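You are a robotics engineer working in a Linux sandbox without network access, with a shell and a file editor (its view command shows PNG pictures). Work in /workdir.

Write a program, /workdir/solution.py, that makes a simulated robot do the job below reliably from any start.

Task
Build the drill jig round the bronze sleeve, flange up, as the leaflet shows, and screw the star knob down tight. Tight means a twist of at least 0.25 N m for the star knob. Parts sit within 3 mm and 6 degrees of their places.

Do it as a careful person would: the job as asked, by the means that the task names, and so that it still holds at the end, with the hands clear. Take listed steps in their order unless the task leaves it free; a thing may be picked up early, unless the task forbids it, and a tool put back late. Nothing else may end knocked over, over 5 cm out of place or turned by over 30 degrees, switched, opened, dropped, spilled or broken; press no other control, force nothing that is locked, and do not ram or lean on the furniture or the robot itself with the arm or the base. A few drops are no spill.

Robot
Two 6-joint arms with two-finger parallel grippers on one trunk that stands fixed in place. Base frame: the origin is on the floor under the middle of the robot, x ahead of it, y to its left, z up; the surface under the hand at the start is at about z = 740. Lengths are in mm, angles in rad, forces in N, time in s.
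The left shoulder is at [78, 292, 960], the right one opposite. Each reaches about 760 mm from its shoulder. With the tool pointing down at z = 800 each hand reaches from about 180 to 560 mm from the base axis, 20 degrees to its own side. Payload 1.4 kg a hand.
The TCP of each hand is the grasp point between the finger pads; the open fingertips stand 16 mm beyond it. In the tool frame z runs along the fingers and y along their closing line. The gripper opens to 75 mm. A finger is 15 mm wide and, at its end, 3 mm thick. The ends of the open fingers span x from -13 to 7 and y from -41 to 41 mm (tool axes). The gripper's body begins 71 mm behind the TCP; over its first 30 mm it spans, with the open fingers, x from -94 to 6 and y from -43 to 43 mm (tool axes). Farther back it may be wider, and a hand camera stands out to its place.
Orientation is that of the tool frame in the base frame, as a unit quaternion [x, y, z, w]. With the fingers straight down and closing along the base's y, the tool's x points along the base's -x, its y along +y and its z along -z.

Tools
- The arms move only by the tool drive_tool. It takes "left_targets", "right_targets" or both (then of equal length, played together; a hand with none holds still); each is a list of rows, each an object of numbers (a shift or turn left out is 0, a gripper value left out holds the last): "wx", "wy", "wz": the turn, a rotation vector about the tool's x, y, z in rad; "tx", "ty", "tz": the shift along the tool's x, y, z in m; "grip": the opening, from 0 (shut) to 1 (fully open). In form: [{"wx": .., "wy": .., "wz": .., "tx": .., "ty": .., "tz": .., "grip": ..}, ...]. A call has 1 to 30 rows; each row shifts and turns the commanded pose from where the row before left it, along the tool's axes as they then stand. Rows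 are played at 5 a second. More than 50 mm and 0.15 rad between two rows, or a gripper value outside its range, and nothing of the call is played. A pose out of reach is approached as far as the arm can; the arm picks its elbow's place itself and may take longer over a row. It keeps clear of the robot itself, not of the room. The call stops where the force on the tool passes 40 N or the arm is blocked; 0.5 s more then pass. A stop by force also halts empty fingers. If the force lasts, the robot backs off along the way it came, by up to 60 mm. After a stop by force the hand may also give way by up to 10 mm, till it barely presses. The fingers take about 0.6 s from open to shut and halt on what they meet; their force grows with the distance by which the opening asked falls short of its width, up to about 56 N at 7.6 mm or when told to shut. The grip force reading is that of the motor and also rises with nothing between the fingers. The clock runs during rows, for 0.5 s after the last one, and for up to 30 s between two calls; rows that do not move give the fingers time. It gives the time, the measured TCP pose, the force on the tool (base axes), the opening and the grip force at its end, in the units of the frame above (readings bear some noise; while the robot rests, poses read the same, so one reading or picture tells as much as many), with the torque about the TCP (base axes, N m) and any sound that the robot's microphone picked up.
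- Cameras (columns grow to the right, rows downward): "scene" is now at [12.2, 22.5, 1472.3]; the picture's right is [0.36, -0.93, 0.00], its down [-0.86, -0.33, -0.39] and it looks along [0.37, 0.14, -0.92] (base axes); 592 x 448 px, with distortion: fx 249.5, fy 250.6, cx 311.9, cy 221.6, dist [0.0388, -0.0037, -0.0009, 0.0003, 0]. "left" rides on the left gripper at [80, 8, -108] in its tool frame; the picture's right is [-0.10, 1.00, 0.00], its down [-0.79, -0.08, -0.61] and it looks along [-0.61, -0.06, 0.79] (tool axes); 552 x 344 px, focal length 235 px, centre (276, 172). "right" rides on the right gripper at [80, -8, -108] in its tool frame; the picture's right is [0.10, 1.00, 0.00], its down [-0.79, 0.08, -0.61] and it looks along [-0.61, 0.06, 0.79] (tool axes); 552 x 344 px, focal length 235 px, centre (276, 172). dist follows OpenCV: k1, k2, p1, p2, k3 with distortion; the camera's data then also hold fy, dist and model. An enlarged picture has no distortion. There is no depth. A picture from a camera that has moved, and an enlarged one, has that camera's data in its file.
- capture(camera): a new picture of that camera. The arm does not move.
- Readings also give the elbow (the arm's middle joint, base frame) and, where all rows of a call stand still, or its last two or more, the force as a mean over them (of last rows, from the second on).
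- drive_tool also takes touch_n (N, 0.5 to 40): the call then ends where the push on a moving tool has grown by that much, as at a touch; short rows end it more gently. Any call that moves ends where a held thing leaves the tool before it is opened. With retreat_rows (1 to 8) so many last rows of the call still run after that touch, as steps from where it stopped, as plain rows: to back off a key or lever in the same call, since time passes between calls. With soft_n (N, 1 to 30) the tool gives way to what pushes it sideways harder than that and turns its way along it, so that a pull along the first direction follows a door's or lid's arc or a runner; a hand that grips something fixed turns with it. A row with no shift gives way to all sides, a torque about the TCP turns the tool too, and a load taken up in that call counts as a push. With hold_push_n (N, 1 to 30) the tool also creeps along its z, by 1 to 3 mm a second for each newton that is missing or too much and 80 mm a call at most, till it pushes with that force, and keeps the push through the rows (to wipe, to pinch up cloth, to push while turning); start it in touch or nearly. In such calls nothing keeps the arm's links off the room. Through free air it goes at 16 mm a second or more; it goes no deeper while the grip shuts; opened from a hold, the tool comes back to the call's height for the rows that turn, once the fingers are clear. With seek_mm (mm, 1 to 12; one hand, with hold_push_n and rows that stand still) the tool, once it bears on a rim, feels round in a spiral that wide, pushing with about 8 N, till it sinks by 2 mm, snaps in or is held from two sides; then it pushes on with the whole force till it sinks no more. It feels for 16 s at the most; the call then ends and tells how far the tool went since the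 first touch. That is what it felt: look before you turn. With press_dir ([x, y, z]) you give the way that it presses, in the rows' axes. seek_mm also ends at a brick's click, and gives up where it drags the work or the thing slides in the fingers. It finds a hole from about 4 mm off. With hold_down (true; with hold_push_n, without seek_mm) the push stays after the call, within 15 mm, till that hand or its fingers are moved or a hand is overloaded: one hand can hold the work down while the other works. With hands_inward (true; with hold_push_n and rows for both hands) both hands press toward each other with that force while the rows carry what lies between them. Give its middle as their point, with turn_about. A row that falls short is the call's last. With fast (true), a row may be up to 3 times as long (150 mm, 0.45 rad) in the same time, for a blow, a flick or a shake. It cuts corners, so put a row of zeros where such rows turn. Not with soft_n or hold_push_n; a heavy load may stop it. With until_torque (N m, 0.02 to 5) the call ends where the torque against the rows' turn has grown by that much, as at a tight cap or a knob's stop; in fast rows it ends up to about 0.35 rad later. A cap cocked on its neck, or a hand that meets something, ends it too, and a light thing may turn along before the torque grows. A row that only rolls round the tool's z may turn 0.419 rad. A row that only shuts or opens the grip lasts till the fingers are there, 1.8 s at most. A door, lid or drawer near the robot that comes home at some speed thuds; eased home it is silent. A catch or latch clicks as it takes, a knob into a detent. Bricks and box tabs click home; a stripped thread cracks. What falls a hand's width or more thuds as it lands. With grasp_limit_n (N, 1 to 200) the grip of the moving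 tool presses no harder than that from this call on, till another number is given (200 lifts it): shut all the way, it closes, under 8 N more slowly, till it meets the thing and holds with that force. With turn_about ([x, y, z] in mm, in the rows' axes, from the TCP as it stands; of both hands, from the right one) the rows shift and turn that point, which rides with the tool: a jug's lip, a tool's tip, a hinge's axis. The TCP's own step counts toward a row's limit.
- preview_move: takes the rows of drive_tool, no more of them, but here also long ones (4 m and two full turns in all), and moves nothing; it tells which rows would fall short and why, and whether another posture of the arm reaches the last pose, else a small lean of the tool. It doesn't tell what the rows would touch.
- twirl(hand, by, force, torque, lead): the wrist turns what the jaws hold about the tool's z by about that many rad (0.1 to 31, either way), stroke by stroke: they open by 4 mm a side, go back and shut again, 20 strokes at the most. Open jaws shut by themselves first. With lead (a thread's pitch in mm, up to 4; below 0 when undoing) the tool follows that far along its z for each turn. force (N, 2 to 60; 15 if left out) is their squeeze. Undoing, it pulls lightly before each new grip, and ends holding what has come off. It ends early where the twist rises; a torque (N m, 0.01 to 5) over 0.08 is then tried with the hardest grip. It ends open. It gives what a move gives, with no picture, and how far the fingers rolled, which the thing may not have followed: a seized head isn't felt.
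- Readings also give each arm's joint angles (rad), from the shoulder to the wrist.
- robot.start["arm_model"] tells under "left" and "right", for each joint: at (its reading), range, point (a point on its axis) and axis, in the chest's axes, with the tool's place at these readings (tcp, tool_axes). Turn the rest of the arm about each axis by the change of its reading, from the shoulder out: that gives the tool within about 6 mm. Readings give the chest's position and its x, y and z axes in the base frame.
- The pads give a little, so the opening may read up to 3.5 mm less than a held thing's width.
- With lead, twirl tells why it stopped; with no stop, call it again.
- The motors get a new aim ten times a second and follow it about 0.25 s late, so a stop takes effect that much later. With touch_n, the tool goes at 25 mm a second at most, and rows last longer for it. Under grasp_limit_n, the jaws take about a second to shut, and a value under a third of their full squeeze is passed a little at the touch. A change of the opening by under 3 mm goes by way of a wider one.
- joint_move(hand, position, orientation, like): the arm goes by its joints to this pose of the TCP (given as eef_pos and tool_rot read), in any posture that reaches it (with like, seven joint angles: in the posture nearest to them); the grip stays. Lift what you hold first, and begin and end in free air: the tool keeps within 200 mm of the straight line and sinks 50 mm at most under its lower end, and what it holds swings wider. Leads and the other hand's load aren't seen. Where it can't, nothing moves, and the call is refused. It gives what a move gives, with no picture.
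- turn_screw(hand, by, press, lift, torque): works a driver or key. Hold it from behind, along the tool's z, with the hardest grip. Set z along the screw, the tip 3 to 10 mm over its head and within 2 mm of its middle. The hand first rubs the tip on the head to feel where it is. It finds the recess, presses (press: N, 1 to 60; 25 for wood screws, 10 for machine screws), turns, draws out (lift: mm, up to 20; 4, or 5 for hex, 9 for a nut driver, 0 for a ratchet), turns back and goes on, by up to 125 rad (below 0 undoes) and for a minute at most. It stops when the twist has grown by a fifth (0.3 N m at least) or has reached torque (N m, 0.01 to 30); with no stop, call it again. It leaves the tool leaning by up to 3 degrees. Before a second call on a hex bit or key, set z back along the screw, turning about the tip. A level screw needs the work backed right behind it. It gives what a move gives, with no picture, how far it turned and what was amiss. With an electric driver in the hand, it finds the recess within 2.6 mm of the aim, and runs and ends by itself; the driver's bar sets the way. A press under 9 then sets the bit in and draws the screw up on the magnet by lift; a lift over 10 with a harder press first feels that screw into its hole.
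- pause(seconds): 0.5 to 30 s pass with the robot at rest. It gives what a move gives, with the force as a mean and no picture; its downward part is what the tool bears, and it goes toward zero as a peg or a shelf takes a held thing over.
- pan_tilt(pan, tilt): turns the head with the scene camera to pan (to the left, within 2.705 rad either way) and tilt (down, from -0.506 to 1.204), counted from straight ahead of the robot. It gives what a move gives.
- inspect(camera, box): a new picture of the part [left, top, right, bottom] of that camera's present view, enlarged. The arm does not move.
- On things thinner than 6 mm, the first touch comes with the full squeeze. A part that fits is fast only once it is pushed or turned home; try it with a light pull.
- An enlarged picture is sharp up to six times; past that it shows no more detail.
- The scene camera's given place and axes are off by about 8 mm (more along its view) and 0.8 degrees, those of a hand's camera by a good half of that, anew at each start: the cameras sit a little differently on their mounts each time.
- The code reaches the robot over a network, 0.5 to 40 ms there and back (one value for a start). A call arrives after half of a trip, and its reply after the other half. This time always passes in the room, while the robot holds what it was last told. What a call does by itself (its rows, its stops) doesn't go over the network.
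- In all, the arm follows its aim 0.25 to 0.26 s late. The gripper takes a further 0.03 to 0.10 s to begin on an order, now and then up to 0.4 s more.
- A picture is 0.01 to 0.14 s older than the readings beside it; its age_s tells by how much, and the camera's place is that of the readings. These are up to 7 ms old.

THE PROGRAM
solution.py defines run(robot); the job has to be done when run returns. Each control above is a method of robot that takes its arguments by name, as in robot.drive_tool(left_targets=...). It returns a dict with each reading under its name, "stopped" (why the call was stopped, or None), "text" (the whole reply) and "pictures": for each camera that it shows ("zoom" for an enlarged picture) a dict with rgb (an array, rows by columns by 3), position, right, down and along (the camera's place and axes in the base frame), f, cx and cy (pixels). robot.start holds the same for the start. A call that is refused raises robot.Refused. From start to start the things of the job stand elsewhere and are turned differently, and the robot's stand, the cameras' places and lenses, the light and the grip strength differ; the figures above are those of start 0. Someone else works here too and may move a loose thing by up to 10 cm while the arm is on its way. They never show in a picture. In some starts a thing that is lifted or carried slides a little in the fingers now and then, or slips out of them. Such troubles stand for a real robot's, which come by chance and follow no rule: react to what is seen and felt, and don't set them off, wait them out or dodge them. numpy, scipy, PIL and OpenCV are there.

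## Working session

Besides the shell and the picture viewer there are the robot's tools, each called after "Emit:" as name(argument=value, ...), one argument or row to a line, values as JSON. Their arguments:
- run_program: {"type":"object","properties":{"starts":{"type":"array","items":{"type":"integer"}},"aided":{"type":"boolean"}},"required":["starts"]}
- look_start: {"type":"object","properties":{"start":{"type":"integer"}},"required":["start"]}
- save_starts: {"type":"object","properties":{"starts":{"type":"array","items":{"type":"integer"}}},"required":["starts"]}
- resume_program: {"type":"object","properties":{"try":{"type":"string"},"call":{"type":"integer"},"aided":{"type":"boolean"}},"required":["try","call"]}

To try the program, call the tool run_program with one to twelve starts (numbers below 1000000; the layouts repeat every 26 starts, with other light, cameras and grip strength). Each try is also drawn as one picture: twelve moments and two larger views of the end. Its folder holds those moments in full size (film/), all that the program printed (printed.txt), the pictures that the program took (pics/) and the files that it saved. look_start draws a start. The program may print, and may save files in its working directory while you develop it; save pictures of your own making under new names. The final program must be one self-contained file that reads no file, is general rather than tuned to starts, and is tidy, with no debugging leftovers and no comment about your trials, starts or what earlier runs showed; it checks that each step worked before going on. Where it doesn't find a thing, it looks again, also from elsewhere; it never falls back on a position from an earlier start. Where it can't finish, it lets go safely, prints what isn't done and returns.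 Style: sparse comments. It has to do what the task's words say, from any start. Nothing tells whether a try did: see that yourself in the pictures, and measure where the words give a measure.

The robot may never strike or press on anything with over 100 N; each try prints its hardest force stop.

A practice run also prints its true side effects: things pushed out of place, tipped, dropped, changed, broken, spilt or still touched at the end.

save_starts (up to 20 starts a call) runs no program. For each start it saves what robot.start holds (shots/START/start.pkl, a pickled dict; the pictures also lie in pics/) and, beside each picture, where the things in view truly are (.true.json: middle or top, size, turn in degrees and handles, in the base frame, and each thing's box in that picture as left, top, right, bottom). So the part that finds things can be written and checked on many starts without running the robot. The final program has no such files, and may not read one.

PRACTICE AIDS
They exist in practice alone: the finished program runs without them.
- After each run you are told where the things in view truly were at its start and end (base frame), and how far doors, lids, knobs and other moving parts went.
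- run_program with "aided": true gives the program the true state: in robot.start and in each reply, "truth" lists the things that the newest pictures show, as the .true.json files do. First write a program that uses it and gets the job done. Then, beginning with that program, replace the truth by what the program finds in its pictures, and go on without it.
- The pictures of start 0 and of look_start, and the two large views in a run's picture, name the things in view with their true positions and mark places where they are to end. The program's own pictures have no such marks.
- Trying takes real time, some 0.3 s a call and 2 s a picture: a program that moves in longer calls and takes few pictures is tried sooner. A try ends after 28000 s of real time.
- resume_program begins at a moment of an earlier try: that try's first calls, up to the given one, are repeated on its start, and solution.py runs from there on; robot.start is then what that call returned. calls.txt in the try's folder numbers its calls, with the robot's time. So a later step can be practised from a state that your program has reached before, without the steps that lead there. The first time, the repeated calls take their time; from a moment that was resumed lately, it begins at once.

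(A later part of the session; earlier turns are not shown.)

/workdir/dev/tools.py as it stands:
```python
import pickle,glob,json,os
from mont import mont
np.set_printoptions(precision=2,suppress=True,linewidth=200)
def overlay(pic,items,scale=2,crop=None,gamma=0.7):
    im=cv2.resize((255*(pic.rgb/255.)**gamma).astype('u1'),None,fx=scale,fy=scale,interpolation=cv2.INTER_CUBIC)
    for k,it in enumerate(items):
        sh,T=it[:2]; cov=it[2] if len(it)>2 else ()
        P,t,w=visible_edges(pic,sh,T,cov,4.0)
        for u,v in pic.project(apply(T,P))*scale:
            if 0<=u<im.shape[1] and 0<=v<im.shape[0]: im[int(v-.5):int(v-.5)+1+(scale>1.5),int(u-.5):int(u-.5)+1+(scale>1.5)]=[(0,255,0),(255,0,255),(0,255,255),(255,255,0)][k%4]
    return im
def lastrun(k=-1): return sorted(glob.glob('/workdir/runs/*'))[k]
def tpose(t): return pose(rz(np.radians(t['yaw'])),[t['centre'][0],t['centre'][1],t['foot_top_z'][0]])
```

```bash
cd /workdir/dev; cat see.py world.py
```

```text
# Log brightness and log colour ratios (red, blue to green), all relative to the wooden table.
TINTS = {"wood": (0, 0, 0), "shade": (-0.6, 0, 0.03), "green": (-0.3, -0.34, 0.18), "black": (-0.9, -0.19, 0.35),
         "bronze": (-0.4, 0.21, -0.23), "gold": (-0.45, 0.04, -0.55), "blue": (-0.33, -0.6, 0.85),
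         "steel": (-0.15, -0.18, 0.3), "red": (-0.55, 0.85, 0.19), "white": (0.18, -0.14, 0.2)}
# Per kind: its tints, the thinnest and the least of them that counts (mm, square mm), the tilts it can lie at.
LOOKS = {"base": (["green"], 9, 2500, ()), "holder": (["white", "steel"], 25, 4000, ()),
         "plate": (["blue"], 5, 2000, ()), "sleeve": (["bronze", "gold"], 9, 900, (1.33, np.pi)),
         "knob": (["red"], 5, 300, (1.0, 1.57, np.pi)), "ring": (["black"], 4, 250, (1.57,)),
         "pillar": (["steel", "white"], 3, 400, (1.57,)), "collar": (["steel", "white", "black"], 2, 120, (1.57,)),
         "bush": (["gold"], 2, 40, (1.57, np.pi))}
SCENE_DOUBT = 14.0


def yaw_of(T):
    return np.arctan2(T[1, 0], T[0, 0])


def upright(T, z=TABLE):
    return pose(rz(yaw_of(T)), [T[0, 3], T[1, 3], z])


class Thing:
    """Something on the table; `doubt` is how many mm its place may be off."""

    def __init__(self, kind, T, shape=None):
        self.kind, self.shape, self.T, self.doubt = kind, shape or SHAPES[kind], T, SCENE_DOUBT
        self.width, self.tips, self.period = GRIPS.get(kind, (0, 0, np.pi))

    def points(self):
        return apply(self.T, self.shape.skin)

    def middle(self):
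        return apply(self.T, UP * self.shape.height / 2)

    def level(self):
        """Its pose without the small tilt that a fit leaves."""
        return upright(self.T, self.T[2, 3]) if self.standing() else self.T

    def standing(self):
        return self.T[2, 2] > 0.95


def resting(shape, xy, yaw, tilt=0.0, level=TABLE):
    """The shape lying on the level with its middle over xy."""
    R = rz(yaw) @ ry(tilt) @ rz(np.pi / 6 * bool(tilt))
    return pose(R, np.r_[xy - R[:2, 2] * shape.height / 2, level - (shape.skin @ R[2]).min() * bool(tilt)])


def identify(pic, kind, shape, xy, yaws, radius, covers, levels=(TABLE,), any_way=True):
    """The best fit of a thing that stands or lies near xy."""
    spread = [radius, radius, 6, 0.01, 0.01, 0.2 if len(yaws) > 1 else 1e-4]
    best = search(pic, shape, [resting(shape, xy, a, 0, z) for z in levels for a in yaws], radius, spread, covers)
    bar = best.support + 0.04
    for tilt in LOOKS[kind][3] if any_way and best.support < 0.72 else ():
        turns = yaws if tilt == np.pi else np.arange(0, 6.2, np.pi / 10)
        poses = [resting(shape, xy, a, tilt, levels[0]) for a in turns]
        fit = search(pic, shape, poses, min(radius, 20), spread[:3] + [0.03, 0.03, 0.2], covers)
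        if fit.support > bar:
            best, bar = fit, fit.support
    return best


class Plan:
    """Pictures taken from one place, merged into a view straight down and sorted by tint."""

    def __init__(self, pics, low=(130, -700), high=(900, 780), scale=0.8):
        eye, self.scale = pics[0].place[:3, 3], scale
        cols, rows = (np.subtract(high, low)[::-1] / scale).astype(int)
        self.pic = Picture({"rgb": np.zeros((rows, cols, 3), np.uint8), "f": (eye[2] - TABLE) / scale,
                            "cx": (high[1] - eye[1]) / scale, "cy": (high[0] - eye[0]) / scale,
                            "right": [0, -1, 0], "down": [-1, 0, 0], "along": -UP, "position": eye})
        self.ground = self.pic.on_level(np.dstack(np.meshgrid(np.arange(cols), np.arange(rows))) + 0.5, TABLE)
        for pic in pics:
            uv = pic.project(self.ground)
            inside = pic.inside(uv, 2)
            self.pic.rgb[inside] = cv2.remap(pic.rgb, (uv - 0.5).astype(np.float32), None, cv2.INTER_LINEAR)[inside]
        c = self.pic.channels(0.8)
        woody = c[(np.abs(c[..., 1] - 0.14) < 0.16) & (np.abs(c[..., 2] + 0.3) < 0.17)]
        c = c - (np.median(woody, 0) if len(woody) else 0)
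        self.tint = np.argmin([np.square(c - np.float32(t)) @ np.float32([0.04, 1, 1]) for t in TINTS.values()], 0)

    def mask(self, *tints):
        return np.isin(self.tint, [list(TINTS).index(t) for t in tints])

    def blobs(self, mask, thinnest, least):
        """Table points of each large patch of the mask, the largest first."""
        disc = cv2.getStructuringElement(cv2.MORPH_ELLIPSE, (int(thinnest / self.scale) | 1,) * 2)
        mask = cv2.morphologyEx(mask.astype(np.uint8), cv2.MORPH_CLOSE, np.ones((3, 3), np.uint8))
        _, index, stats, _ = cv2.connectedComponentsWithStats(cv2.morphologyEx(mask, cv2.MORPH_OPEN, disc))
        order = [k for k in np.argsort(-stats[:, 4]) if k and stats[k, 4] * self.scale ** 2 > least]
        return [self.ground[index == k] for k in order[:8]]

    def table(self):
        """The table's outline."""
        patches = self.blobs(self.mask("wood", "shade"), 9, 30000)
        if not patches:
            raise Setback("the table is not seen")
        return cv2.convexHull(np.vstack(patches)[::7, :2].astype(np.float32))

    def free(self, table, things):
        """Where the picture shows the table top and none of the things."""
        mask = np.zeros(self.tint.shape, np.uint8)
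        cv2.fillConvexPoly(mask, self.pic.project(np.c_[table[:, 0], np.full(len(table), TABLE)]).astype(np.int32), 1)
        mask = (cv2.erode(mask, np.ones((7, 7), np.uint8)) > 0) & self.pic.rgb.any(2)
        for thing in things:
            mask &= ~self.silhouette(thing, 2.5)
        return mask

    def silhouette(self, thing, margin):
        mask, uv, back = np.zeros(self.tint.shape, bool), self.pic.project(thing.points()), inv(thing.T)
        (u0, v0), (u1, v1) = np.clip([uv.min(0) - 12 - 2 * margin, uv.max(0) + 12 + 2 * margin], 0, 4000).astype(int)
        ground = self.ground[v0:v1, u0:u1]
        hidden = thing.shape.hides(apply(back, self.pic.place[:3, 3]), apply(back, ground.reshape(-1, 3)), margin)
        mask[v0:v1, u0:u1] = hidden.reshape(ground.shape[:2])
        return mask

    def leaflet(self, table):
        """The stand with the leaflet, from the foot of the one large patch that is no wood."""
        shape = SHAPES["leaflet"]
        for patch in self.blobs(self.free(table, []) & ~self.mask("wood", "shade"), 60, 30000):
            if np.ptp(patch[:, 1]) > 350 and patch[:, 0].min() > 450:
                foot = patch[patch[:, 0] < patch[:, 0].min() + 90].mean(0) - [45, 0, 0]
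                poses = [pose(rz(a), foot) for a in np.arange(-0.4, 0.41, 0.04)]
                return [Thing("leaflet", search(self.pic, shape, poses, 110, [30, 30, 0.01, 1e-4, 1e-4, 0.1], reach=14).T)]
        return []

    def things(self, table, known, wanted, jig, hands):
        """The wanted things (a list of kinds) that the picture shows beside the known ones."""
        free, found = self.free(table, known), []
        for hand in hands:
            free &= ~self.silhouette(hand, 20.0)
        for kind, (tints, thinnest, least, _) in LOOKS.items():
            shape = jig.shape if kind == "base" and jig else SHAPES[kind]
            hiding = [(t.shape, t.T, 1.0) for t in known + found + hands]
            fits = []
            for holder in [t for t in known + found if t.kind == "holder" and kind == "pillar" and kind in wanted]:
                fits += [search(self.pic, shape, [holder.T @ pose(p=[x, 0, 6])], 4, [3, 3, 2, 0.015, 0.015, 1e-4], hiding, 4, 1)
                         for x in HOLDER_X]
            if sum(f.support > 0.5 for f in fits) < wanted.count(kind):
                fits += [self.fit_patch(kind, shape, patch, hiding, jig) for patch in self.blobs(free & self.mask(*tints), thinnest, least)
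                         if len(patch) * self.scale ** 2 < 30 * least]
            rated = sorted(((self.rate(thing, fit, tints), thing) for fit in fits for thing in [Thing(kind, fit.T, shape)]),
                           key=lambda r: -r[0])
            for score, thing in rated:
                apart = all(np.linalg.norm(thing.middle() - t.middle()) > 15 for t in found)
                if score > 0.5 and apart and [t.kind for t in found].count(kind) < wanted.count(kind):
                    free &= ~self.silhouette(thing, 2.5)
                    found.append(thing)
        return found

    def rate(self, thing, fit, tints):
        """Slide the thing along the line of sight on to the table; how well edges and tints bear it out."""
        eye, low = self.pic.place[:3, 3], thing.points()[:, 2].min() - 6 * (thing.kind == "pillar" and thing.standing())
        thing.T = shifted(thing.T, (thing.T[:3, 3] - eye) * (TABLE - low) / (low - eye[2]))
        tinted = ~self.mask("wood", "shade") if thing.kind == "base" else self.mask(*tints)
        own, band = self.silhouette(thing, -1.0), self.silhouette(thing, 7.0) & ~self.silhouette(thing, 2.0)
        contrast = (tinted & own).sum() / (own.sum() + 1) - (tinted & band).sum() / (band.sum() + 1) * (not thing.standing())
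        LOG.append((thing.kind, round(fit.support, 2), fit.seen, fit.T[:3, 3].round(), round(fit.T[2, 2], 1), contrast))
        return (fit.support - 0.1 * (not thing.standing())) * min(1, contrast / 0.45) * (fit.seen > 15)

    def fit_patch(self, kind, shape, patch, hiding, jig):
        centre, (a, b), angle = cv2.minAreaRect(patch[:, :2].astype(np.float32))
        yaw = np.radians(angle + 90 * (a < b))
        height = 15 if kind == "base" else 10 if kind == "pillar" else 0.6 * shape.height
        xy = self.pic.on_level(self.pic.project(np.r_[centre, TABLE]), TABLE + height)[:2]
        yaws = {"knob": np.arange(0, 1, 0.26), "plate": yaw + np.array([0, -0.1, 0.1]), "holder": yaw + np.array([0, -0.1, 0.1]),
                "base": yaw + np.array([0, -0.15, 0.15, -0.3, 0.3])}.get(kind, [0.0])
        if kind == "base" and jig:
            yaws = yaw_of(jig.T) + np.arange(-1.5, 1.51, 0.125)
        return identify(self.pic, kind, shape, xy, yaws, 45 if kind in ("base", "holder") else 16, hiding)


ASTRAY = 100.0


class Sighting:
    def __init__(self, pic, fit, stand):
        self.joints, self.in_camera, self.stand = pic.joints, inv(pic.place) @ fit.T, stand
        cov = 2 * fit.cov + np.diag([0.8, 0.8, 0.8, 0.003, 0.003, 0.003]) ** 2
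        self.weight = np.linalg.inv(np.linalg.cholesky(cov))


def clearance(T, opening, points, load=None, floor=-np.inf):
    """Room between the hand at T, with its load (shape, pose in the hand), and the points and a floor."""
    local = (points - T[:3, 3]) @ T[:3, :3]
    local = local[(local[:, 2] < 160) & (np.abs(local[:, :2]) < 150).all(1)]
    hand = hand_shape(int(opening))
    room = min(hand.distance(local), apply(T, hand.skin)[:, 2].min() - floor)
    if load:
        shape, grasp = load
        room = min(room, shape.distance(apply(inv(grasp), local)), apply(T @ grasp, shape.skin)[:, 2].min() - floor)
    return room


class Bench:
    """The two arms and what they know of the table."""

    def __init__(self, robot):
        self.robot = robot
        self.arms = [Arm(robot, hand) for hand in SIDE]
        self.things, self.fitted = [], []
        self.table = self.jig = self.busy = None

    def of_kind(self, kind):
        return [t for t in self.things if t.kind == kind]

    def obstacles(self, *but):
        """Points on all things; one that has gone astray may be anywhere near."""
        around = [np.zeros(3)] + [rz(a)[:, 0] * r for r in (50, 100) for a in np.arange(0, 6.2, np.pi / 4)]
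        return np.vstack([np.zeros((0, 3))] + [t.points() + d for t in self.things if t not in but
                                               for d in (around if t.doubt == ASTRAY else around[:1])])

    def covers(self, pic, arm, *but):
        out = [(t.shape, t.T, 0.5 + t.doubt / 4) for t in self.things if t not in but and t.doubt < ASTRAY]
        if arm.load and arm.load.thing not in but:
            out.append((arm.load.thing.shape, pic.tool @ arm.load.grasp, 1.0))
        return out + [(hand_shape(int(round(arm.width())), False), pic.tool, 1.0)]

    def missing(self):
        kinds = ["base", "holder"] + [step.kind for step in STEPS[len(self.fitted):]]
        for thing in self.things:
            if thing.kind in kinds:
                kinds.remove(thing.kind)
        return kinds

    def take_stock(self, pics, **view):
        """Add the missing things that these pictures show."""
        plan = Plan(pics, **view)
        if self.table is None:
            self.table = plan.table()
            self.things += plan.leaflet(self.table)
        hands = [Thing("hand", arm.pose(), hand_shape(75)) for arm in self.arms]
        LOG.clear()
        for thing in plan.things(self.table, self.things, self.missing(), self.jig, hands):
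            if thing.kind == "base" and self.jig:
                self.jig.T, self.jig.doubt = thing.T, thing.doubt
            self.jig = self.jig or (thing if thing.kind == "base" else None)
            self.things.append(self.jig if thing.kind == "base" else thing)
        show_stock(self, plan)

    def survey(self, pan=0.1, anew=True):
        """Look over the table with the head's camera."""
        for arm in self.arms:
            self.park(arm)
        if anew:
            self.things = self.of_kind("leaflet")
        self.robot.pan_tilt(pan=pan, tilt=1.0)
        whole = Picture(self.robot.capture(camera="scene")["pictures"]["scene"])
        boxes = [[10, 10, *(whole.size - 10)]] if self.table is None else []
        for x in ((160, 480), (460, 820)):
            for y in ((-600, -240), (-260, 70), (50, 380), (360, 720)):
                uv = np.clip(whole.project(box(x, y, [TABLE])), 0, whole.size)
                boxes += [[*uv.min(0), *uv.max(0)]] if np.ptp(uv, axis=0).min() > 20 else []
        self.take_stock([Picture(self.robot.inspect(camera="scene", box=[float(v) for v in b])["pictures"]["zoom"]) for b in boxes])

    def hunt(self, kind):
        """Look for a missing thing again, with the head turned and then with the hands' cameras."""
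        for pan in (0.1, 0.7, -0.5):
            if not self.of_kind(kind):
                self.survey(pan, anew=False)
        for arm in self.arms:
            for bearing, reach in ((-0.6, 520), (0.0, 520), (0.6, 520), (-0.7, 330), (0.3, 330)):
                target = np.r_[arm.shoulder + reach * rz(bearing * SIDE[arm.hand])[:2, 0], TABLE]
                q = next(self.viewpoints(arm, target, (380, 450), 50), None)
                if q is not None and not self.of_kind(kind):
                    self.switch(arm)
                    self.travel(arm, fk(arm.hand, q))
                    pics = [arm.photo([u, v, u + 290, v + 180]) for u in (0, 262) for v in (0, 110)]
                    self.take_stock(pics, low=target[:2] - 300, high=target[:2] + 300)
        if not self.of_kind(kind):
            raise Setback(f"the {kind} is nowhere to be seen")

    def switch(self, arm):
        """Only one arm works over the table at a time."""
        if self.busy not in (None, arm):
            self.park(self.busy)
            for thing in self.things:
                thing.doubt = max(thing.doubt, SCENE_DOUBT)
        self.busy = arm

    def travel(self, arm, goal):
        """Take the hand to goal on the lowest way that keeps clear of everything."""
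        points, end = self.obstacles(), arm.nearest(goal)
        load = arm.load and (arm.load.thing.shape, arm.load.grasp)
        margin = 22.0 if arm.sightings else 45.0
        A, B = arm.target(), fk(arm.hand, end)

        def room(T):
            return clearance(T, max(arm.width(), arm.opening), points, load, TABLE + 12)

        ends = [(T[:3, 3], room(T) - 1.5) for T in (A, B)]
        best = None
        for level in TABLE + np.array([0, 60, 85, 110, 140, 170, 200, 240, 280, 330]):
            up, down = (arm.line(T, shifted(T, UP * max(level - T[2, 3], 0)), 20) for T in (A, B))
            n = max(steps_between(fk(arm.hand, up[-1]), fk(arm.hand, down[-1]), 28, 0.11),
                    int(np.abs(up[-1] - down[-1]).max() / 0.1))
            path = up + list(np.linspace(up[-1], down[-1], n + 1)) + down[::-1] + [end]
            poses = [fk(arm.hand, q) for q in path]
            spare = min(room(T) - min([margin] + [r + 0.15 * np.linalg.norm(T[:3, 3] - p) for p, r in ends])
                        for U, V in zip([A] + poses, poses) for T in (blend(U, V, 0.5), V))
            spare = min(spare, min(map(arm.trunk_room, path)) + 8)
            if best is None or spare > best[0] + 0.5:
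                best = spare, path
            if spare >= 0:
                break
        if best[0] < 0: print("tight travel", round(best[0], 1))
        if not arm.play(best[1]) and arm.reply["stopped"]:
            raise Setback("the hand met something on its way")

    def park(self, arm):
        side = SIDE[arm.hand]
        rest = pose(tool_axes(0.8 * side, 0.1), [215, 520 * side, 1000])
        if np.linalg.norm(arm.target()[:3, 3] - rest[:3, 3]) > 30:
            self.travel(arm, rest)

    def viewpoints(self, arm, target, distances, margin):
        """Joint angles from which the hand's camera sees the target well."""
        points = self.obstacles()
        toward = np.arctan2(*(target[:2] - arm.shoulder)[::-1])
        for distance in distances:
            for lean in np.radians([0, 12, -12, 25, 38]):
                for turn in np.radians([0, 30, -30, 60, -60, 90, -90]):
                    R = tool_axes(toward + turn, lean)
                    T = pose(R, target - R @ (MOUNT[arm.hand][:3, 3] + distance * np.array([-0.42, 0, 0.91])))
                    q = arm.solve(T, 0.08)
                    if q is not None and clearance(T, 75, points, floor=TABLE + 20) > margin:
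                        yield q

    def calibrate(self, arm, base, views=6):
        """Look at the base from several sides to learn how far the arm's readings are off."""
        stand, used, lost, misses = [base.T, 60.0, 0.1], [], False, 0
        for attempt in range(views + 6):
            known = len(arm.sightings) >= 2 and not lost
            options = []
            for distances in ((250, 300), (350, 400), (450, 520), (600, 700)):
                if len(options) < 8 and (known or distances[0] > 300):
                    options += self.viewpoints(arm, apply(base.T, 50 * UP), distances, 25 if known else 50)
            q = max(options, key=lambda q: min([np.linalg.norm((q - u) * [2, 1, 1, 1.5, 1.5, 0.8]) for u in used], default=-abs(q[5])))
            used.append(q)
            self.travel(arm, fk(arm.hand, q))
            if arm.finger_mount is None and not arm.find_fingers():
                continue
            radius = 25 if known else 140
            pic = arm.zoom(base.points(), radius * 0.7)
            covers = self.covers(pic, arm, base)[0 if known else -1:]
            turns, lifts = ((0,), (0,)) if known else ((0, -0.1, 0.1, -0.2, 0.2), (0, -15, 15, -30, 30))
            poses = [base.T @ pose(rz(a), z * UP) for a in turns for z in lifts]
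            fit = search(pic, base.shape, poses, radius, [20, 20, 20, 0.08, 0.08, 0.08], covers, 12, 5)
            keep("cal", pic, base.shape, fit.T, covers)
            lost = fit.support < 0.55
            if lost:
                print("cal lost", fit.support)
                misses += 1
                if misses > 2:
                    break
                continue
            arm.sightings.append(Sighting(pic, fit, stand))
            while arm.calibrate() > 7 and len(arm.sightings) > 1:
                print("dropping a sighting")
                del arm.sightings[[s.stand is stand for s in arm.sightings].index(True)]
            seen = fk(arm.hand, pic.joints + arm.offsets) @ arm.mount @ inv(pic.place) @ fit.T
            base.T = upright(seen)
            print("cal", arm.hand, "%.2f" % fit.support, "worst %.1f" % arm.calibrate(), np.degrees(arm.offsets), seen[:3, 3], np.degrees(seen[:2, 2]))
            if sum(s.stand is stand for s in arm.sightings) >= views:
                return stand
        arm.sightings, base.doubt = [], ASTRAY
        raise Setback("the base was not seen")

    def use(self, arm):
        """Make this the working arm; tells whether it was ready for work."""
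        self.switch(arm)
        if arm.sightings:
            return True
        surveyed = self.jig.T
        stand = self.calibrate(arm, self.jig)
        D = inv(surveyed) @ self.jig.T
        if np.hypot(*D[:2, 3]) > 45 or abs(yaw_of(D)) > 0.1:
            self.survey()
            surveyed = self.jig.T
        stand[:] = surveyed, 7.0, 0.02
        print("calibrated", arm.calibrate(), np.degrees(arm.offsets))
        self.jig.T, self.jig.doubt = upright(surveyed), SCENE_DOUBT
        return False
```

```bash
cd /workdir/dev; cat plan.py dbg.py plan1.py off.py; cat o2.txt
```

```text
PINCH = np.array([1.0, 0.0, 7.0])
LEANS = np.radians([10, 0, -13, 20, 28, 36, 44, 50])
KNOB_REACH = 405.0
Way = namedtuple("Way", "cost arm lean yaw")
Move = namedtuple("Move", "cost thing arm lean yaw spot")


def grasp_for(thing, lean):
    """The upright part's pose in the tool frame."""
    R = tool_axes(0, lean)
    drop = -((np.array([[7, 0, 15], [-3.7, 0, 15]]) - PINCH) @ R.T)[:, 2].min()
    return inv(pose(R, (thing.tips + drop) * UP - R @ PINCH))


def gape(thing):
    return min(thing.width + 22, 75)


def cheapest(options):
    return min((o for o in options if o[0] < np.inf), key=lambda o: o[0], default=None)


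def swept(thing, shift):
    """The sides (normal and offset) of the area that a sliding thing passes over."""
    foot = thing.points()[:, :2]
    return ConvexHull(np.vstack([foot, foot + shift[:2]])).equations


def gap_to(area, points):
    return (points[:, :2] @ area[:, :2].T + area[:, 2]).max(1).min()


class Planner(Bench):
    """Weighs the ways to take, carry and fit the parts."""

    def strain(self, arm, thing, places, grasp, others, fixture=None):
        """The cost of holding a part at each of these poses, infinite if the arm cannot."""
        tools, joints = [P @ inv(grasp) for P in places], []
        for T in tools:
            joints.append(arm.solve(T))
            if joints[-1] is None:
                return np.inf
        joints = np.array(joints)
        cost = 5 * max(0, 1.0 - joints[:, 2].min()) + 0.15 * np.abs(joints[:, 5]).max() ** 2
        cost += 6 * max(0, 0.12 - min((joints - Q_LOW).min(), (Q_HIGH - joints).min()))
        opening = min(thing.width + 16, 75) if fixture else gape(thing)
        room = min(clearance(T, opening, others) for T in tools)
        low = min(apply(T, hand_shape(75).skin[-24:])[:, 2].min() for T in tools) - TABLE
        own = clearance(tools[0], opening, apply(places[0], thing.shape.skin))
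        tight = min(clearance(T, w, fixture.points()) for T in tools for w in (thing.width, opening - 7)) if fixture else 10
        if min(room - 2, low - 6, own - 1, tight - 3.5) < 0:
            return np.inf
        if fixture:
            eye = apply(inv(fixture.T) @ tools[-1], MOUNT[arm.hand][:3, 3])
            cost += 5 * fixture.shape.hides(eye, apply(inv(fixture.T) @ places[-1], thing.shape.skin[::3]), 1.0).mean()
        return cost + 0.15 * max(0, 20 - room) + 0.4 * max(0, 9 - tight)

    def nearby(self, xy, *but):
        points = self.obstacles(*but)
        return points[np.hypot(*(points[:, :2] - xy[:2]).T) < 330]

    def best_pick(self, arm, thing, lean, T=None, shifts=None, but=()):
        """The best way to take a part that stands at T; its yaw is counted from the part's own."""
        T = thing.level() if T is None else T
        grasp, others = grasp_for(thing, lean), self.nearby(T[:3, 3], thing, *but)
        shifts = [0 * UP, (22 if thing.kind == "pillar" else 8) * UP] if shifts is None else shifts
        ways = [Way(self.strain(arm, thing, [shifted(T @ pose(rz(yaw)), d) for d in shifts], grasp, others), arm, lean, yaw)
                for yaw in np.arange(0, 6.28, thing.period or np.pi / 12)]
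        return min(ways, key=lambda w: w.cost)

    def best_fit(self, arm, thing, grasp, step, fixture):
        """Cost and yaw, counted from the fixture's, of the best way to bring a held part to its seat."""
        heights = np.linspace(step.seat, step.entries[0] + 10, 2 + int((step.entries[0] - step.seat) / 40))
        others = self.nearby(fixture.T[:3, 3], thing, fixture)
        turns = (0, -0.5, -1.0, -1.5) if step.kind == "knob" else (0,)
        return min((self.strain(arm, thing, [fixture.level() @ pose(rz(yaw + a), [step.x, 0, z]) for a in turns for z in heights],
                                grasp, others, fixture), yaw)
                   for yaw in np.arange(0, 6.28, np.pi if step.kind == "plate" else np.pi / 12))

    def ways_to_fit(self, thing, step):
        ways, easy = [], 0.55 if step.kind == "pillar" else 0.36
        for arm in self.arms:
            for lean in (0.0,) if step.kind == "knob" else LEANS if step.kind == "pillar" else LEANS[:5]:
                cost, yaw = self.best_fit(arm, thing, grasp_for(thing, lean), step, self.jig)
                cost += abs(lean - 0.15) + 6 * max(0, lean - easy) + 0.5 * (arm is not self.busy) + 1.0 * (not arm.sightings)
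                ways += [Way(cost, arm, lean, yaw)] if cost < np.inf else []
        return sorted(ways, key=lambda w: w.cost)

    def spots(self, thing, arm, lean, keep_off=None):
        """Free places on the table within the arm's easy reach, each with a rough cost."""
        radius = min(np.hypot(*thing.shape.skin[:, :2].T).max(), 45)
        grid = np.array([(x, y, TABLE) for x in range(270, 600, 25) for y in range(-550, 560, 25)], float)
        room = cKDTree(self.obstacles(thing)[:, :2]).query(grid[:, :2])[0] - radius
        rim = np.array([cv2.pointPolygonTest(self.table, (p[0], p[1]), True) for p in grid]) - radius
        reach = np.hypot(*(grid[:, :2] - arm.shoulder).T)
        cost = np.maximum(np.abs(reach - 340 - 160 * lean) - 50, 0) / 50 + np.maximum(70 - room, 0) / 20
        cost += np.maximum(80 - rim, 0) / 40 + np.hypot(*(grid - thing.T[:3, 3])[:, :2].T) / 500
        return [(c, p) for c, p, r, e in zip(cost, grid, room, rim) if r > 22 and e > 35
                and (keep_off is None or gap_to(keep_off, p[None]) > radius + 45)]

    def ways_to_place(self, arm, thing, grasp, spot):
        """Cost and pose of each way to stand the held part on a spot."""
        others, ways = self.nearby(spot, thing), []
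        for yaw in np.arange(0, 6.28, np.pi / 12):
            T = pose(rz(yaw), spot)
            cost = self.strain(arm, thing, [T, shifted(T, 22 * UP)], grasp, others)
            if cost < np.inf and thing.shape.distance(apply(inv(T), others)) > 18:
                ways.append((cost, T))
        return sorted(ways, key=lambda w: w[0])

    def best_ferry(self, thing, arms, sequels, keep_off=None):
        """The best move of a part to a spot from which one of the sequels (ways to fit it) can take it."""
        picks = [self.best_pick(arm, thing, lean) for arm in arms for lean in LEANS]
        picks = sorted((w._replace(cost=w.cost + abs(w.lean - 0.15) + (not w.arm.sightings)) for w in picks), key=lambda w: w.cost)
        moves = []
        for pick in [w for w in picks[:3] if w.cost < np.inf]:
            def rough(spot):
                return spot[0] + min((w.cost + max(abs(np.hypot(*(spot[1][:2] - w.arm.shoulder)) - 340 - 160 * w.lean) - 50, 0) / 40
                                      for w in sequels), default=0)

            for cost, spot in sorted(self.spots(thing, pick.arm, pick.lean, keep_off), key=rough)[:7]:
                ways = self.ways_to_place(pick.arm, thing, grasp_for(thing, pick.lean), spot)
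                for placing, T in ways[:12 if thing.kind == "plate" else 1]:
                    then = min((w.cost + self.best_pick(w.arm, thing, w.lean, T).cost for w in sequels[:3]), default=0)
                    moves.append(Move(3 + pick.cost + 0.5 * cost + placing + then, thing, pick.arm, pick.lean, pick.yaw, T))
        return cheapest(moves)

    def best_move(self, step, things, arms):
        """Straight to the jig if that is easy enough, else by way of a spot where the part can be taken anew."""
        ways = self.ways_to_fit(things[0], step)
        moves = [Move(w.cost + self.best_pick(w.arm, t, w.lean).cost, t, w.arm, w.lean, w.yaw, None)
                 for t in things for w in ways if w.arm in arms]
        if ways and step.kind != "pillar" and min((m.cost for m in moves), default=np.inf) > 4 + ways[0].cost:
            moves += filter(None, (self.best_ferry(t, arms, ways) for t in things))
        return cheapest(moves)

    def blockers(self, thing, shift):
        here, area = swept(thing, 0 * UP), swept(thing, shift)
        return [t for t in self.things if t is not thing and gap_to(area, t.points()) < min(18, gap_to(here, t.points()) - 2)]

    def pillars_fit(self):
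        """Whether an arm can take each pillar straight to its hole, since they cannot be stood on the table."""
        steps = [step for step in STEPS[len(self.fitted):] if step.kind == "pillar"]
        pillars = [t for t in self.of_kind("pillar") if t.standing()]
        pillars.sort(key=lambda t: -min(np.hypot(*(t.T[:2, 3] - arm.shoulder)) for arm in self.arms))
        moves = [self.best_move(step, pillars[:1], self.arms) for step in steps if pillars]
        return all(move and move.cost < 9 for move in moves)

    def jig_in_reach(self):
        reach = min(np.hypot(*(self.jig.T[:2, 3] - arm.shoulder)) for arm in self.arms)
        return 230 < reach < KNOB_REACH + 15 * self.slid and self.jig.T[0, 3] > 270 and self.pillars_fit()

    def best_slide(self):
        """Where to slide the jig: the shift, the way to hold it and the things that are in the way."""
        jig, start, options = self.jig, self.jig.T, []
        for x in range(300, 480, 20):
            for y in range(-400, 401, 20):
                shift = np.array([x - start[0, 3], y - start[1, 3], 0])
                near, far = sorted(np.hypot(*([x, y] - arm.shoulder)) for arm in self.arms)
                if not 280 < near < KNOB_REACH - 20 or np.linalg.norm(shift) > 400:
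                    continue
                rim = min(cv2.pointPolygonTest(self.table, (p[0], p[1]), True) for p in apply(start, box((-80, 80), (-45, 45), [0])) + shift)
                blockers = self.blockers(jig, shift)
                if rim > 20 and not any(t.kind in ("holder", "pillar", "leaflet") for t in blockers):
                    room = gap_to(swept(Thing("base", shifted(start, shift)), 0 * UP), self.obstacles(jig, *blockers))
                    cost = np.linalg.norm(shift) / 100 + 2.5 * len(blockers) + max(near - 350, 0) / 40 + max(far - 540, 0) / 100
                    options.append((cost + max(35 - room, 0) / 15, shift, blockers))
        tried = []
        for _, shift, blockers in sorted(options, key=lambda o: o[0]):
            if len(tried) > 12 or any(np.linalg.norm(shift - other) < 35 for other in tried):
                continue
            tried.append(shift)
            shifts = np.linspace(0 * UP, shift, 2 + int(np.linalg.norm(shift) / 60))
            way = cheapest(w._replace(cost=w.cost + abs(w.lean - 0.15) + (not arm.sightings)) for arm in self.arms for lean in LEANS
                           for w in [self.best_pick(arm, jig, lean, shifts=shifts, but=blockers)])
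            jig.T, things = shifted(start, shift), self.things
            self.things = [t for t in things if t not in blockers]
            fits = way and self.pillars_fit()
            jig.T, self.things = start, things
            if fits:
                return shift, way, blockers
        return None


import pickle
np.set_printoptions(precision=2, suppress=True, linewidth=200)
KEPT, DRIFT, SETTLE, LOG = [], [], [], []
def keep(tag, pic, shape=None, T=None, covers=()):
    P = None
    if shape is not None:
        P = pic.project(apply(T, visible_edges(pic, shape, T, covers, 4.0)[0]))
    KEPT.append(dict(tag=tag, jpg=cv2.imencode('.png', pic.rgb)[1], uv=P, place=pic.place, f=pic.f, centre=pic.centre, T=T, tool=getattr(pic, 'tool', None)))
def flush():
    pickle.dump((DRIFT, SETTLE), open('stat.pkl', 'wb'))
    pickle.dump(KEPT, open('kept.pkl', 'wb'))
KIND={'jig base':'base','rest ring':'ring','bronze sleeve':'sleeve','guide pillar':'pillar','bush plate':'plate','drill bush':'bush','clamping collar':'collar','star knob':'knob','pillar holder':'holder'}
def true_things(robot):
    r = robot.capture(camera='scene')
    return [Thing(KIND[t['name']], pose(rz(np.radians(t['yaw'])), [*t['centre'][:2], t['foot_top_z'][0]])) for t in r['truth'] if t['name'] in KIND]
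def trace(a):
    e = a.read_joints() - ik(a.hand, a.order, True)
    head = a.reply['text'].split('clock')[0].strip()
    if np.abs(e).max() > 0.25 or len(head) > 60: print('TRACE', a.reply['clock'], head[:400], 'order', ik(a.hand, a.order, True), 'read', a.read_joints(), a.reply[a.hand + '_joint angles'])

class Pk(pickle.Pickler):
    def persistent_id(self, o):
        if isinstance(o, type) and globals().get(o.__name__) is o and o.__module__ == '<run_path>': return o.__name__
        if isinstance(o, Shape):
            for k, v in SHAPES.items():
                if v is o: return 'shape:' + k
class Un(pickle.Unpickler):
    def persistent_load(self, n): return SHAPES[n[6:]] if n.startswith('shape:') else globals()[n]
def checkpoint(job, tag):
    r = job.robot.pause(seconds=0.5)
    rob = job.robot; job.robot = None
    for a in job.arms.values(): a.robot = None; a.reply = {k: v for k, v in r.items() if k not in ('pictures',)}
    f = open('state_%.1f.pkl' % r['clock'], 'wb'); Pk(f).dump(job); f.close()
    print('CHECKPOINT', tag, r['clock'])
    job.robot = rob
    for a in job.arms.values(): a.robot = rob
def restore(robot):
    import glob
    if robot.start['clock'] < 1: return None
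    f = sorted(glob.glob('/workdir/runs/*/state_%.1f.pkl' % robot.start['clock']))[-1]
    job = Un(open(f, 'rb')).load(); job.robot = robot
    for a in job.arms.values(): a.robot = robot
    return job
exec(open('off.py').read())
def make(k):
    j=Planner(R); j.slid=False; p=Plan(load(k)); j.table=p.table(); lf=p.leaflet(j.table)
    j.things=lf+p.things(j.table,lf,j.missing(),None,[]); j.jig=j.of_kind('base')[0]
    return j
import os
for k in map(int,sys.argv[1:]):
    f=f'lay{k}.pkl'
    if not os.path.exists(f):
        j=make(k); pickle.dump((j.table,[(t.kind,t.T) for t in j.things]),open(f,'wb'))
    j=Planner(R); j.slid=False; j.table,th=pickle.load(open(f,'rb')); j.things=[Thing(*a) for a in th]; j.jig=j.of_kind('base')[0]
    for a in j.arms: a.sightings=[1]
    t0=time.time(); out=[]
    ok=j.jig_in_reach()
    if not ok:
        s=j.best_slide()
        if s is None: print(k,'NO SLIDE'); continue
        out.append('SLIDE %s by %s %s %d c%.1f blockers %s (%.0fs)'%(j.jig.T[:2,3].round(),s[0][:2].round(),s[1].arm.hand,np.degrees(s[1].lean),s[1].cost,[t.kind for t in s[2]],time.time()-t0))
        for t in s[2]:
            m=j.best_ferry(t,j.arms,[],swept(j.jig,s[0])); out.append('clear %s %s'%(t.kind,m and '%s%d->%s'%(m.arm.hand[0],np.degrees(m.lean),m.spot[:2,3])))
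            if m: t.T=m.spot
        j.jig.T=shifted(j.jig.T,s[0])
    for step in STEPS:
        for n in range(3):
            t0=time.time(); m=j.best_move(step,j.of_kind(step.kind),j.arms)
            if m is None: out.append(step.kind+' IMPOSSIBLE'); m=Move(0,j.of_kind(step.kind)[0],j.busy,0,0,None); break
            out.append('%s %s%d c%.1f%s (%.0fs)'%(step.kind,m.arm.hand[0],round(np.degrees(m.lean)),m.cost,'' if m.spot is None else ' ->%s'%m.spot[:2,3],time.time()-t0)); j.busy=m.arm
            if m.spot is None: break
            m.thing.T=m.spot
        j.things.remove(m.thing); j.fitted.append(step); j.jig.shape=Shape(120).add(j.jig.shape,(0,0,0)).add(m.thing.shape,(step.x,0,step.seat))
    print(k,'; '.join(out),flush=True)
import json,sys,time
src=''.join(open(f).read() for f in open('files.txt').read().split()); exec(src)
class R: start={h+k:v for h,y in (('left',450),('right',-450)) for k,v in (('_tool_rot',[0,1,0,0]),('_eef_pos',[210,y,1000]),('_gripper_width',75))}
def layout(k):
    T=json.load(open(f'/workdir/shots/{k}/pics/000_scene.true.json'))['things']
    if k:
        L=pickle.load(open(f'/workdir/runs/011_start{k}/log.pkl','rb'))
        T=max((e['truth'] for e in L if e.get('truth')),key=len) if isinstance(L,list) else T
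    return [Thing(KIND[t['name']], pose(rz(np.radians(t['yaw'])), [*t['centre'][:2], t['foot_top_z'][0]])) for t in T if t['name'] in KIND]
exec(open('tools.py').read())
def load(k):
    L=pickle.load(open(f'/workdir/runs/011_start{k}/log.pkl','rb'))
    return [Picture(e['pic']) for e in L if e['tag'] in('wide','tile')]
1 ring l-13 c2.8 (1s); sleeve l10 c0.0 (1s); pillar r28 c2.7 (2s); pillar r10 c1.0 (1s); plate IMPOSSIBLE; bush IMPOSSIBLE; bush IMPOSSIBLE; collar l10 c1.6 (1s); knob l0 c1.8 (0s)
2 ring l28 c7.0 ->[370. -50.] (3s); ring r-13 c3.0 (1s); sleeve r28 c2.7 (1s); pillar r0 c0.3 (2s); pillar r0 c0.4 (1s); plate l10 c6.0 ->[370. 125.] (5s); plate r20 c3.1 (0s); bush IMPOSSIBLE; bush r-13 c4.1 (0s); collar r28 c2.8 (1s); knob r0 c0.3 (0s)
3 SLIDE [447. 113.] by [-87.   7.] left 10 c0.0 blockers [] (4s); ring l-13 c3.0 (1s); sleeve l10 c0.0 (1s); pillar l28 c1.5 (1s); pillar r-13 c1.7 (1s); plate l20 c3.1 (0s); bush IMPOSSIBLE; bush IMPOSSIBLE; collar l10 c0.9 (1s); knob l0 c0.2 (0s)
4 SLIDE [572.   4.] by [-212.  116.] left 36 c0.5 blockers ['plate'] (3s); clear plate l10->[470. 375.]; ring l-13 c3.2 (1s); sleeve l10 c0.0 (1s); pillar r28 c2.2 (1s); pillar r36 c2.7 (1s); plate l20 c2.7 (0s); bush IMPOSSIBLE; bush IMPOSSIBLE; collar r28 c3.1 (1s); knob r10 c4.0 ->[370. -25.] (1s); knob l0 c0.7 (0s)
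5 SLIDE [647. 199.] by [-227.  101.] left 36 c0.5 blockers ['sleeve'] (2s); clear sleeve l20->[495. 450.]; ring l-13 c5.8 (1s); sleeve l10 c0.0 (1s); pillar l36 c1.1 (1s); pillar l28 c1.6 (1s); plate IMPOSSIBLE; bush IMPOSSIBLE; bush IMPOSSIBLE; collar l10 c1.8 (1s); knob l0 c0.7 (0s)
6 SLIDE [545. 237.] by [-125.   23.] left 20 c0.2 blockers ['knob'] (3s); clear knob l10->[370. 475.]; ring l-13 c3.4 (1s); sleeve l10 c0.0 (1s); pillar l36 c2.7 (1s); pillar r44 c2.4 (1s); plate IMPOSSIBLE; bush IMPOSSIBLE; bush IMPOSSIBLE; collar l-13 c2.0 (1s); knob l0 c0.2 (0s)
```

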